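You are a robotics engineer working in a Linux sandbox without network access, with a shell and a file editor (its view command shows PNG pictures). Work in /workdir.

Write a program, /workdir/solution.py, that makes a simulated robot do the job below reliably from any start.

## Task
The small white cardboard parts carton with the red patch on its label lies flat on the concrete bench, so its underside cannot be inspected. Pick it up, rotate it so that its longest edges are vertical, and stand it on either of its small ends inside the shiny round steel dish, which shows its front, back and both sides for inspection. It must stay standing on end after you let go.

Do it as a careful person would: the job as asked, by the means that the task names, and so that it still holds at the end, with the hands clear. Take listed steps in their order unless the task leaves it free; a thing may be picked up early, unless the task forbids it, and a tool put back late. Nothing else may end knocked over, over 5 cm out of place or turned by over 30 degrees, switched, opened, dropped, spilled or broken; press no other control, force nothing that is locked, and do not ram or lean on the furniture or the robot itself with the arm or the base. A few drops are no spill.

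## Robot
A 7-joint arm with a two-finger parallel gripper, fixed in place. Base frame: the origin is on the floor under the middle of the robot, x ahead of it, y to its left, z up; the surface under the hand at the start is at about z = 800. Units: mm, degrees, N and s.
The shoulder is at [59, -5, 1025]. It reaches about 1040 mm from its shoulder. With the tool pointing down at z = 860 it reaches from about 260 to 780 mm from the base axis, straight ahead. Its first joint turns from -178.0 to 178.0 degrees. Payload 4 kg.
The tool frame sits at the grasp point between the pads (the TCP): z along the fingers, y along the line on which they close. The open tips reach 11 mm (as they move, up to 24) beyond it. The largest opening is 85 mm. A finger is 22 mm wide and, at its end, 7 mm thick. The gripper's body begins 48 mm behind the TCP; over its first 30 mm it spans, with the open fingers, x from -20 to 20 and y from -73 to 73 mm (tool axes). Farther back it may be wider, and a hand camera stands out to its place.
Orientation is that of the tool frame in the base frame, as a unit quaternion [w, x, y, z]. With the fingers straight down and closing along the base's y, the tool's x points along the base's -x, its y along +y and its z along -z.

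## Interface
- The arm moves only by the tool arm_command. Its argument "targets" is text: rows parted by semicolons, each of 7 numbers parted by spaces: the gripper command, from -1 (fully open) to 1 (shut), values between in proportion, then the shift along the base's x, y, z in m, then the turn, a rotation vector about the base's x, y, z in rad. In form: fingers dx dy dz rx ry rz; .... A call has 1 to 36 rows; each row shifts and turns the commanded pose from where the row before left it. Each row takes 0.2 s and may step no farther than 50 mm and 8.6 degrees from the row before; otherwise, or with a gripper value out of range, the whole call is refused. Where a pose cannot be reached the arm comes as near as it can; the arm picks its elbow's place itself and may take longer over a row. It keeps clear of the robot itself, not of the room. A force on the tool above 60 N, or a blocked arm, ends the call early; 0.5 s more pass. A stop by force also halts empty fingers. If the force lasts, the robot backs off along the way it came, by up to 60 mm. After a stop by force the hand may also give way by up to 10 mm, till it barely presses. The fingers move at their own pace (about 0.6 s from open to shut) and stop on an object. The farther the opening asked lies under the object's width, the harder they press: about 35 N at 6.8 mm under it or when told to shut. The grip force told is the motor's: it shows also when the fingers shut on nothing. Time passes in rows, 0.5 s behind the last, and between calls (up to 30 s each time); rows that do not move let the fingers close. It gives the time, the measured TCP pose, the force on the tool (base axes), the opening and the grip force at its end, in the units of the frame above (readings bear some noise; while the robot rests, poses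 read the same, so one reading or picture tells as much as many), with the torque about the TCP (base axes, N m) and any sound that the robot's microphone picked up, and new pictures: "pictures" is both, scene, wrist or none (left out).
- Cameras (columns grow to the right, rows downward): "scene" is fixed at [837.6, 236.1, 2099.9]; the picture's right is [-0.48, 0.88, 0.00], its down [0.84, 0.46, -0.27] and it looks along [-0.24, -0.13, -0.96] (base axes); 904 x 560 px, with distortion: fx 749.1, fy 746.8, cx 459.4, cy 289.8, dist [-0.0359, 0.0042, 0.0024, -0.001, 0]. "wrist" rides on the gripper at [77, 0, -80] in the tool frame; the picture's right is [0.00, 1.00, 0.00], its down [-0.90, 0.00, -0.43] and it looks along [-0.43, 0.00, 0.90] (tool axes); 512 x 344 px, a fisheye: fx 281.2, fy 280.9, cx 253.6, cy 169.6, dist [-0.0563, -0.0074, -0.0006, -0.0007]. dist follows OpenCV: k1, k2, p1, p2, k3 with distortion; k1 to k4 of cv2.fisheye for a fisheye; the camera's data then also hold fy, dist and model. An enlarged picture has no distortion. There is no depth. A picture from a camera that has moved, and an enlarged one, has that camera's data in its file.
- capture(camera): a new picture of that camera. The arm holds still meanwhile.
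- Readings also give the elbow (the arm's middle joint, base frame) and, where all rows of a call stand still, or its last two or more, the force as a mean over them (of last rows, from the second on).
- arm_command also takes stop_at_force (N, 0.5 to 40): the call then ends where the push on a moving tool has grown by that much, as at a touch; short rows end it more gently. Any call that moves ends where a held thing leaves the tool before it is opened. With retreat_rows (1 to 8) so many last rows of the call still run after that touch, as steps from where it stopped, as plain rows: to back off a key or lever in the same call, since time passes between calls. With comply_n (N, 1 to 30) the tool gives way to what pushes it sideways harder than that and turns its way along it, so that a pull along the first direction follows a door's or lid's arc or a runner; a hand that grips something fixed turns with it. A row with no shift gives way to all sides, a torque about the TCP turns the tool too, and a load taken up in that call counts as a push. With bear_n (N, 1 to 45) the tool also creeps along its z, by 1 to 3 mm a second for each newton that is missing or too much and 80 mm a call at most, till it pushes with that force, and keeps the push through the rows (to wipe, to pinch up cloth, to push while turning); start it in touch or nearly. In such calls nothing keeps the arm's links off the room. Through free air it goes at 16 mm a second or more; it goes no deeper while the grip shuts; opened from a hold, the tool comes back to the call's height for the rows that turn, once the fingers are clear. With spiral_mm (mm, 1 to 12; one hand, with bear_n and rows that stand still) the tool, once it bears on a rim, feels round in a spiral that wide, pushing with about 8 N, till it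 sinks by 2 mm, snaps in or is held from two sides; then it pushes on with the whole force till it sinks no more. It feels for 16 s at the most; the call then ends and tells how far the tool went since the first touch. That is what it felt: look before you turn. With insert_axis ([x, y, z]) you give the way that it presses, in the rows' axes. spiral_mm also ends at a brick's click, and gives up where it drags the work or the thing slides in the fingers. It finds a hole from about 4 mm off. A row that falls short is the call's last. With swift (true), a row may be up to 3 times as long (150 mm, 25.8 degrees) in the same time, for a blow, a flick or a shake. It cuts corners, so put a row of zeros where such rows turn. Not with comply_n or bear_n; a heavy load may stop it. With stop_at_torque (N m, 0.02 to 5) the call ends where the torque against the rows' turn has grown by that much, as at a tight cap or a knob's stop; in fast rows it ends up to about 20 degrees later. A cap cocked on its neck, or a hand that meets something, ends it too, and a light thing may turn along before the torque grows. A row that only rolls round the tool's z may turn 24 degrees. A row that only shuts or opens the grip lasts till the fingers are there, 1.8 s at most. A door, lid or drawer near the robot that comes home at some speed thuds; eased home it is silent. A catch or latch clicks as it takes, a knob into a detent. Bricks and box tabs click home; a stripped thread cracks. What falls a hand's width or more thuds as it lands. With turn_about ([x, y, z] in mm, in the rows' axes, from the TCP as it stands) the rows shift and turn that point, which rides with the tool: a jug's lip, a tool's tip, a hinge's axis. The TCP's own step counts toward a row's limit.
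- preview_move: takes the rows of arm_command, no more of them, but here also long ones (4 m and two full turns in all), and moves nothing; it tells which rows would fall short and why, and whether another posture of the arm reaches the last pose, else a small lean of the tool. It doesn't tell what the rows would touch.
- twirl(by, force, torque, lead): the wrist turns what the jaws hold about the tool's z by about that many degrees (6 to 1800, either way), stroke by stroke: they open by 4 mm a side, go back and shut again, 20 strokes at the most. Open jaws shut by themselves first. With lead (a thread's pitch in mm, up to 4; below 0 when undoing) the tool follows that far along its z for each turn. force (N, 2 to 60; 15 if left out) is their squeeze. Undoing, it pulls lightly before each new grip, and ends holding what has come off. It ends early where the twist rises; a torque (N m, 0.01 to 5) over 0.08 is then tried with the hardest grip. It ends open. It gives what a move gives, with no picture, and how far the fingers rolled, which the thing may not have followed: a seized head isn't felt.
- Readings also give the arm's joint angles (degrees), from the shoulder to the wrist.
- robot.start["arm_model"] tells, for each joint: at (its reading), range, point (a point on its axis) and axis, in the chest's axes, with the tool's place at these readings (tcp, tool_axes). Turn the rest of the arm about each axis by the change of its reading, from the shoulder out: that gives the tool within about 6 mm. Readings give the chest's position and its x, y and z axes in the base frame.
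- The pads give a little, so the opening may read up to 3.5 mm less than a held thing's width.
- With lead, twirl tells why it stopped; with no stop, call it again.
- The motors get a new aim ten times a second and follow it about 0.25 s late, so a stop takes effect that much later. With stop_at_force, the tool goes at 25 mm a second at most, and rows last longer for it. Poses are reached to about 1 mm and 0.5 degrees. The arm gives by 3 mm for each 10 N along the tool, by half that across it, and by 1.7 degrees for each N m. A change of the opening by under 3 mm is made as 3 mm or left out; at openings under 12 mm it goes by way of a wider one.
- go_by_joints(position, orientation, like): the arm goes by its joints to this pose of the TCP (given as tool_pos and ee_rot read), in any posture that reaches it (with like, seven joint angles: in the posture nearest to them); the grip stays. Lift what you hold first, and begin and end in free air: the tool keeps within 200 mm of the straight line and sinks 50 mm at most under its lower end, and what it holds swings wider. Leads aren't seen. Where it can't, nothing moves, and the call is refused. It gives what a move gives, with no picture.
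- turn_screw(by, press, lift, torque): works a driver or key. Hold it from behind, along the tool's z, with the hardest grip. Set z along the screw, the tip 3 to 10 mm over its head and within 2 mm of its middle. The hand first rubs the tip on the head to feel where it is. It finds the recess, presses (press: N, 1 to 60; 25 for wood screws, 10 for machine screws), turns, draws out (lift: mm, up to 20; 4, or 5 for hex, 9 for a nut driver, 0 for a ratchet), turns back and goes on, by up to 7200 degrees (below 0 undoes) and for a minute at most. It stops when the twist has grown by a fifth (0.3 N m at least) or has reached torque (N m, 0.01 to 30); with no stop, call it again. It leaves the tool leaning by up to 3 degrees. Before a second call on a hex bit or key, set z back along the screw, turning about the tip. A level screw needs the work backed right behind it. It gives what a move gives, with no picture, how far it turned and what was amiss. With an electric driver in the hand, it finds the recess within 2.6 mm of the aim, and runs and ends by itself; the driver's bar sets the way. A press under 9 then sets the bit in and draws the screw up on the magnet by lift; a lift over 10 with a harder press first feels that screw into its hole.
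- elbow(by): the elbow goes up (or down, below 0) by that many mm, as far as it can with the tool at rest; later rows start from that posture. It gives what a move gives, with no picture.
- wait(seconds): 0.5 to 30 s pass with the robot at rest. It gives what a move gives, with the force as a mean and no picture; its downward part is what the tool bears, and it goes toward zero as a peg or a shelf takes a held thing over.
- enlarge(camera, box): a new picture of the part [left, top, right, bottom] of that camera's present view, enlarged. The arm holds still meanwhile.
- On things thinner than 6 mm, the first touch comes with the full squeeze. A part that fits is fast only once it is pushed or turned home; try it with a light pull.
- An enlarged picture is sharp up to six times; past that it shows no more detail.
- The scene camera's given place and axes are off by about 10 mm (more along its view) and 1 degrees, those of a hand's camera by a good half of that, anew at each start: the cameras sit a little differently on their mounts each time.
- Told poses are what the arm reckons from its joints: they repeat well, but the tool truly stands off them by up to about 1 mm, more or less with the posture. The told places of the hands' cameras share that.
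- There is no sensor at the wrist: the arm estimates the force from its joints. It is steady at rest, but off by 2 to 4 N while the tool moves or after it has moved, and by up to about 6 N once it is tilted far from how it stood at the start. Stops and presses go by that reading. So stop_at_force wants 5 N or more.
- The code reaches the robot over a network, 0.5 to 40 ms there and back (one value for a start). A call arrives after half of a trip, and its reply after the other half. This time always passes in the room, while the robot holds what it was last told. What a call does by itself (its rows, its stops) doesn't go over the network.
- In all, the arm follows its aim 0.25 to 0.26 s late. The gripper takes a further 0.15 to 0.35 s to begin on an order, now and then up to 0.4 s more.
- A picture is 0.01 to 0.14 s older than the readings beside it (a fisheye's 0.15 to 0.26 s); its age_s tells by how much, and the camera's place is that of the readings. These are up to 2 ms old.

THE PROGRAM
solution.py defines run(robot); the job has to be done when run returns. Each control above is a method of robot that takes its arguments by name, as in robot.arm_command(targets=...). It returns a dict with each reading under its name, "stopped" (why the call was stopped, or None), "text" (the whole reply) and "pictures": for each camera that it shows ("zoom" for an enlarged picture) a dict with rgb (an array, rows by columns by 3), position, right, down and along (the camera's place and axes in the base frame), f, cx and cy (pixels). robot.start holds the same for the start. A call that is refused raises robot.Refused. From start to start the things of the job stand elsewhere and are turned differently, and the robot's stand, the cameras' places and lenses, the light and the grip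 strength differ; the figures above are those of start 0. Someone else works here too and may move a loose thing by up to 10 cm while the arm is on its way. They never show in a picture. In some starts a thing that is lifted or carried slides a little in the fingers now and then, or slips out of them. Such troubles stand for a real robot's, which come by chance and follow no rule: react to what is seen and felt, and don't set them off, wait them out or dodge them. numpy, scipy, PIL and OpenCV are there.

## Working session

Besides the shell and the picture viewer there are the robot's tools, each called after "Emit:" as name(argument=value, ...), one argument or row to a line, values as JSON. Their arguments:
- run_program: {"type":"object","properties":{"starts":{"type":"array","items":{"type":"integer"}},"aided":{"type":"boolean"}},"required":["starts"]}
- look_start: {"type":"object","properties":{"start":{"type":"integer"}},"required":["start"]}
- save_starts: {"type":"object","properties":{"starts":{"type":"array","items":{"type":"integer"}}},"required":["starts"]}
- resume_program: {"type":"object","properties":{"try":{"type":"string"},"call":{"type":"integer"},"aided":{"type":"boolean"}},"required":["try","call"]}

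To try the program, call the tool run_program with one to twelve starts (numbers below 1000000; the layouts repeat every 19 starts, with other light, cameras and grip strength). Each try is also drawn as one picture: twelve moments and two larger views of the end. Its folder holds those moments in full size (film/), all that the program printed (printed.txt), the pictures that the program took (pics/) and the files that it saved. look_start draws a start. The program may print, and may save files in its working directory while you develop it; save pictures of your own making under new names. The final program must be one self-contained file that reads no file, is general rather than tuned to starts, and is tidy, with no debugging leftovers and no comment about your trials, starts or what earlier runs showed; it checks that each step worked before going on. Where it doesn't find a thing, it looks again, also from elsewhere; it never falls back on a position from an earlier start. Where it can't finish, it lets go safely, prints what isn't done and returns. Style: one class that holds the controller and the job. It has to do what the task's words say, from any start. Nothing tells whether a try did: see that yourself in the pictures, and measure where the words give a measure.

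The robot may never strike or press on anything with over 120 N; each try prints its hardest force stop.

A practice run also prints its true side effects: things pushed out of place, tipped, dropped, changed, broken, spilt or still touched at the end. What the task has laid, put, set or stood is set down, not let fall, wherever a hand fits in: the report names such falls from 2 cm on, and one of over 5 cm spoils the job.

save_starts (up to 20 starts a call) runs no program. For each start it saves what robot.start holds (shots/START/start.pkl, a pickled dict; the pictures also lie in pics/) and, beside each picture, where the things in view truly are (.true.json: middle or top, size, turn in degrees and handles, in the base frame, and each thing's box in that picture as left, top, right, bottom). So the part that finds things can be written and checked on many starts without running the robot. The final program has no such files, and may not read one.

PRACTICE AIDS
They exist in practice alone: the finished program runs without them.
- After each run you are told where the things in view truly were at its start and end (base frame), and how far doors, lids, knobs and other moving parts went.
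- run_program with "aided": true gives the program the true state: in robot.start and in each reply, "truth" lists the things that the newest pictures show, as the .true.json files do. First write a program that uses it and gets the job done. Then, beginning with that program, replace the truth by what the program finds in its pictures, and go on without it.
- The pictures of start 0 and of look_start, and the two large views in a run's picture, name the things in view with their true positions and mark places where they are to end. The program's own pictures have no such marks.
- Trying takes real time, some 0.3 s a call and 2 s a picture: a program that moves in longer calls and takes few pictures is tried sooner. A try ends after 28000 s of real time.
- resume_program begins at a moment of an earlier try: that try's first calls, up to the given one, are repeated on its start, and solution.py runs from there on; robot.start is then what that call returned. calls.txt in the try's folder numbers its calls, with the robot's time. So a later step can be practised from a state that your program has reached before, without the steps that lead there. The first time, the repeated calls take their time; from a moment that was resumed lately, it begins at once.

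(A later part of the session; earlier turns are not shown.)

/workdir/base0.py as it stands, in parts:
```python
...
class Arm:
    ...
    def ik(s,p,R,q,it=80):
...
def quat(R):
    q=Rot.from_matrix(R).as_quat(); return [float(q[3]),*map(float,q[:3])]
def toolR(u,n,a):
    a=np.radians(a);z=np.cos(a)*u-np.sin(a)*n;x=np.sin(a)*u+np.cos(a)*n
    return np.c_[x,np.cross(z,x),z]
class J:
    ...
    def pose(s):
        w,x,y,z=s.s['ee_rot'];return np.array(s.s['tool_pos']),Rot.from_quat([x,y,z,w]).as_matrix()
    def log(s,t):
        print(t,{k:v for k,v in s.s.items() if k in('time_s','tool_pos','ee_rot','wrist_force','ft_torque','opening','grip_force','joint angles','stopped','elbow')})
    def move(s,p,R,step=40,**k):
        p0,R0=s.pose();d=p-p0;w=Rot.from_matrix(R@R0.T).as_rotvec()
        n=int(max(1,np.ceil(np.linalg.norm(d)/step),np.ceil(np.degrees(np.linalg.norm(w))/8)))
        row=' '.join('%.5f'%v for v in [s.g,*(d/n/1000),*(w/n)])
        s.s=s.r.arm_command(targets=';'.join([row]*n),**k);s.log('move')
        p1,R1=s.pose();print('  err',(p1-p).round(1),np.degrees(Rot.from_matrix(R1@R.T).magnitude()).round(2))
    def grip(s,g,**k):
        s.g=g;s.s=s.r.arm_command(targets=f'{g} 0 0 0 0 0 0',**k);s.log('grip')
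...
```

View /workdir/pics/m.png

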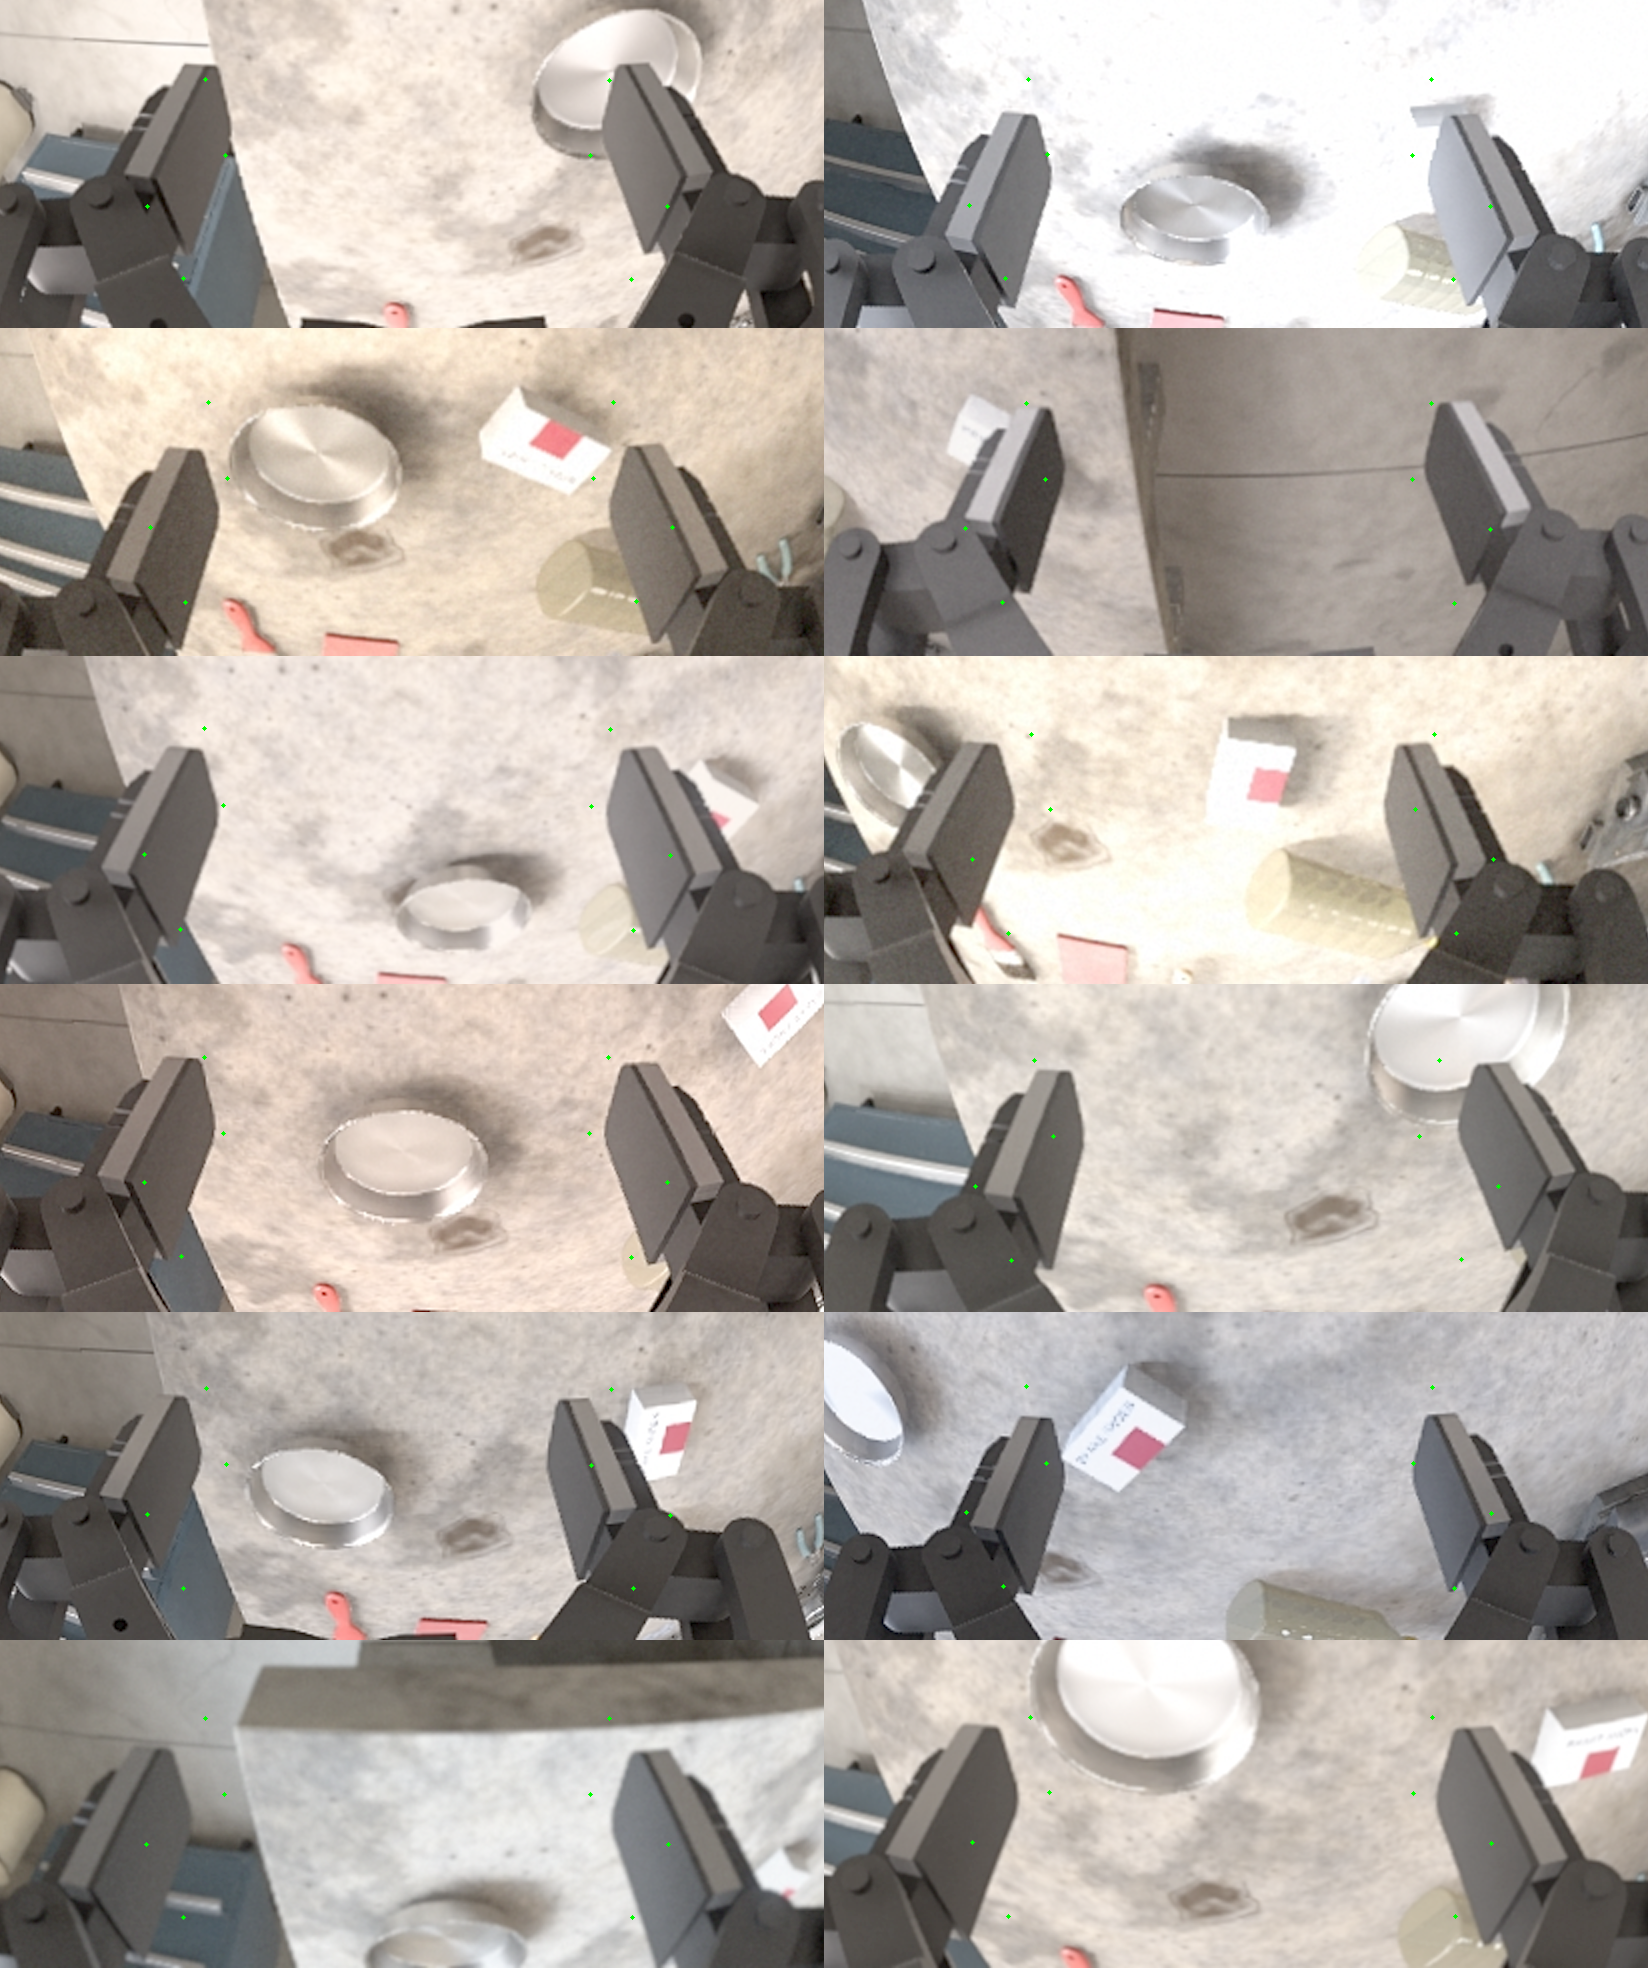

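```bash
cd /workdir; cp base0.py solution.py; cat >> solution.py <<'E'
def hand(az,el,roll):
    a=np.radians(az);u=np.array([np.cos(a),np.sin(a),0])
    return toolR(u,Z,el)@Rot.from_euler('z',roll,degrees=True).as_matrix()
def rows(g,poses):
    out=[]
    for (p0,R0),(p1,R1) in zip(poses,poses[1:]):
        d=p1-p0;w=Rot.from_matrix(R1@R0.T).as_rotvec()
        out.append(' '.join('%.5f'%v for v in [g,*(d/1000),*w]))
    return ';'.join(out)
def run(robot):
    j=J(robot);LOG=[]
    def snap(tag,which='both'):
        if which: j.s=robot.arm_command(targets=f'{j.g} 0 0 0 0 0 0',pictures=which)
        t={x['name']:x for x in j.s['truth']}
        LOG.append((tag,j.s));pickle.dump(LOG,open('log.pkl','wb'))
        c=t.get('white parts carton');p,R=j.pose()
        print('SNAP',tag,j.s['time_s'],j.s['opening'],j.s['grip_force'],c and (c['centre'],c['yaw'],c['tilt'],(R.T@(np.array(c['centre'])-p)).round(1)),t.get('parts dish',{}).get('top'))
        return t
    def carton(t):
        c=np.array(t['white parts carton']['centre']);yaw=t['white parts carton']['yaw']
        u=np.array([np.cos(np.radians(yaw)),np.sin(np.radians(yaw)),0])
        if u@(c-[59,0,0])<0:u=-u
        return c,u,np.degrees(np.arctan2(u[1],u[0]))
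    j.log=lambda t: j.s['stopped'] and print('STOP',t,j.s['stopped'])
    t=snap('start',None);c,u,az=carton(t);d=np.array(t['parts dish']['top'])
    R=hand(az,45,0);p=c-8*u+8*Z
    q,ok=j.arm.ik(p+160*Z-50*u,R,np.array([-np.arctan2(c[1],c[0]),.8,0,1.2,0,.3,0]))
    j.s=robot.go_by_joints(position=list(p+160*Z-50*u),orientation=quat(R),like=list(np.degrees(q)));print('like',np.degrees(q).round(),j.s['joint angles'])
    t=snap('hover');c,u,az=carton(t);R=hand(az,45,0);p=c-8*u+8*Z
    j.move(p+55*Z-15*u,R)
    t=snap('low','wrist');c,u,az=carton(t);R=hand(az,45,0);p=c-8*u+8*Z
    j.move(p+45*Z,R);j.move(p,R,stop_at_force=10)
    snap('at','wrist');print(j.s['joint angles'])
    j.grip(1);snap('gripped','wrist')
    j.move(p+100*Z,R);t=snap('lifted');d=np.array(t['parts dish']['top']) if 'parts dish' in t else d
    if j.s['opening']<30: return
    rad=np.degrees(np.arctan2(d[1],d[0]-59));p0,R0=j.pose();found=None
    for off in (35,-35,25,-25,45,-45,15,-15):
        for roll in (180,-180):
            a2=rad+off;f=np.array([np.cos(np.radians(a2)),np.sin(np.radians(a2)),0]);p2=d+58*Z-8*f
            ph=p2+65*Z-35*f;N=28
            path=[(p0,R0)]+[(p0+(ph-p0)*k/N,hand(az+(a2-az)*k/N,45,roll*k/N)) for k in range(1,N+1)];R2=path[-1][1]
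            r=robot.preview_move(targets=rows(1,path+[(p2+65*Z,R2),(p2-10*Z,R2),(p2-90*R2[:,2],R2)]))
            print('prev',off,roll,round(az-rad),r['text'][:200])
            if found is None and 'every row is in reach' in r['text']: found=path,p2,R2,f
    path,p2,R2,f=found
    j.s=robot.arm_command(targets=rows(1,path[:15]));j.log('carry1');snap('mid')
    if j.s['opening']<30: return
    j.s=robot.arm_command(targets=rows(1,path[14:]));j.log('carry2');t=snap('near');print(j.s['joint angles'],j.pose()[0]-path[-1][0])
    if j.s['opening']<30: return
    d=np.array(t['parts dish']['top']);p2=d+58*Z-8*f
    j.move(p2+50*Z,R2);snap('over')
    j.move(p2+15*Z,R2);snap('in','wrist')
    j.move(p2-25*Z,R2,stop_at_force=6);snap('down','wrist');print(j.s['joint angles'],j.s['wrist_force'])
    j.grip(-1);snap('open','wrist')
    p3,R3=j.pose()
    j.move(p3-90*R3[:,2],R3);snap('end')
E
cp solution.py collect1.py
```

```text
(no output)
```

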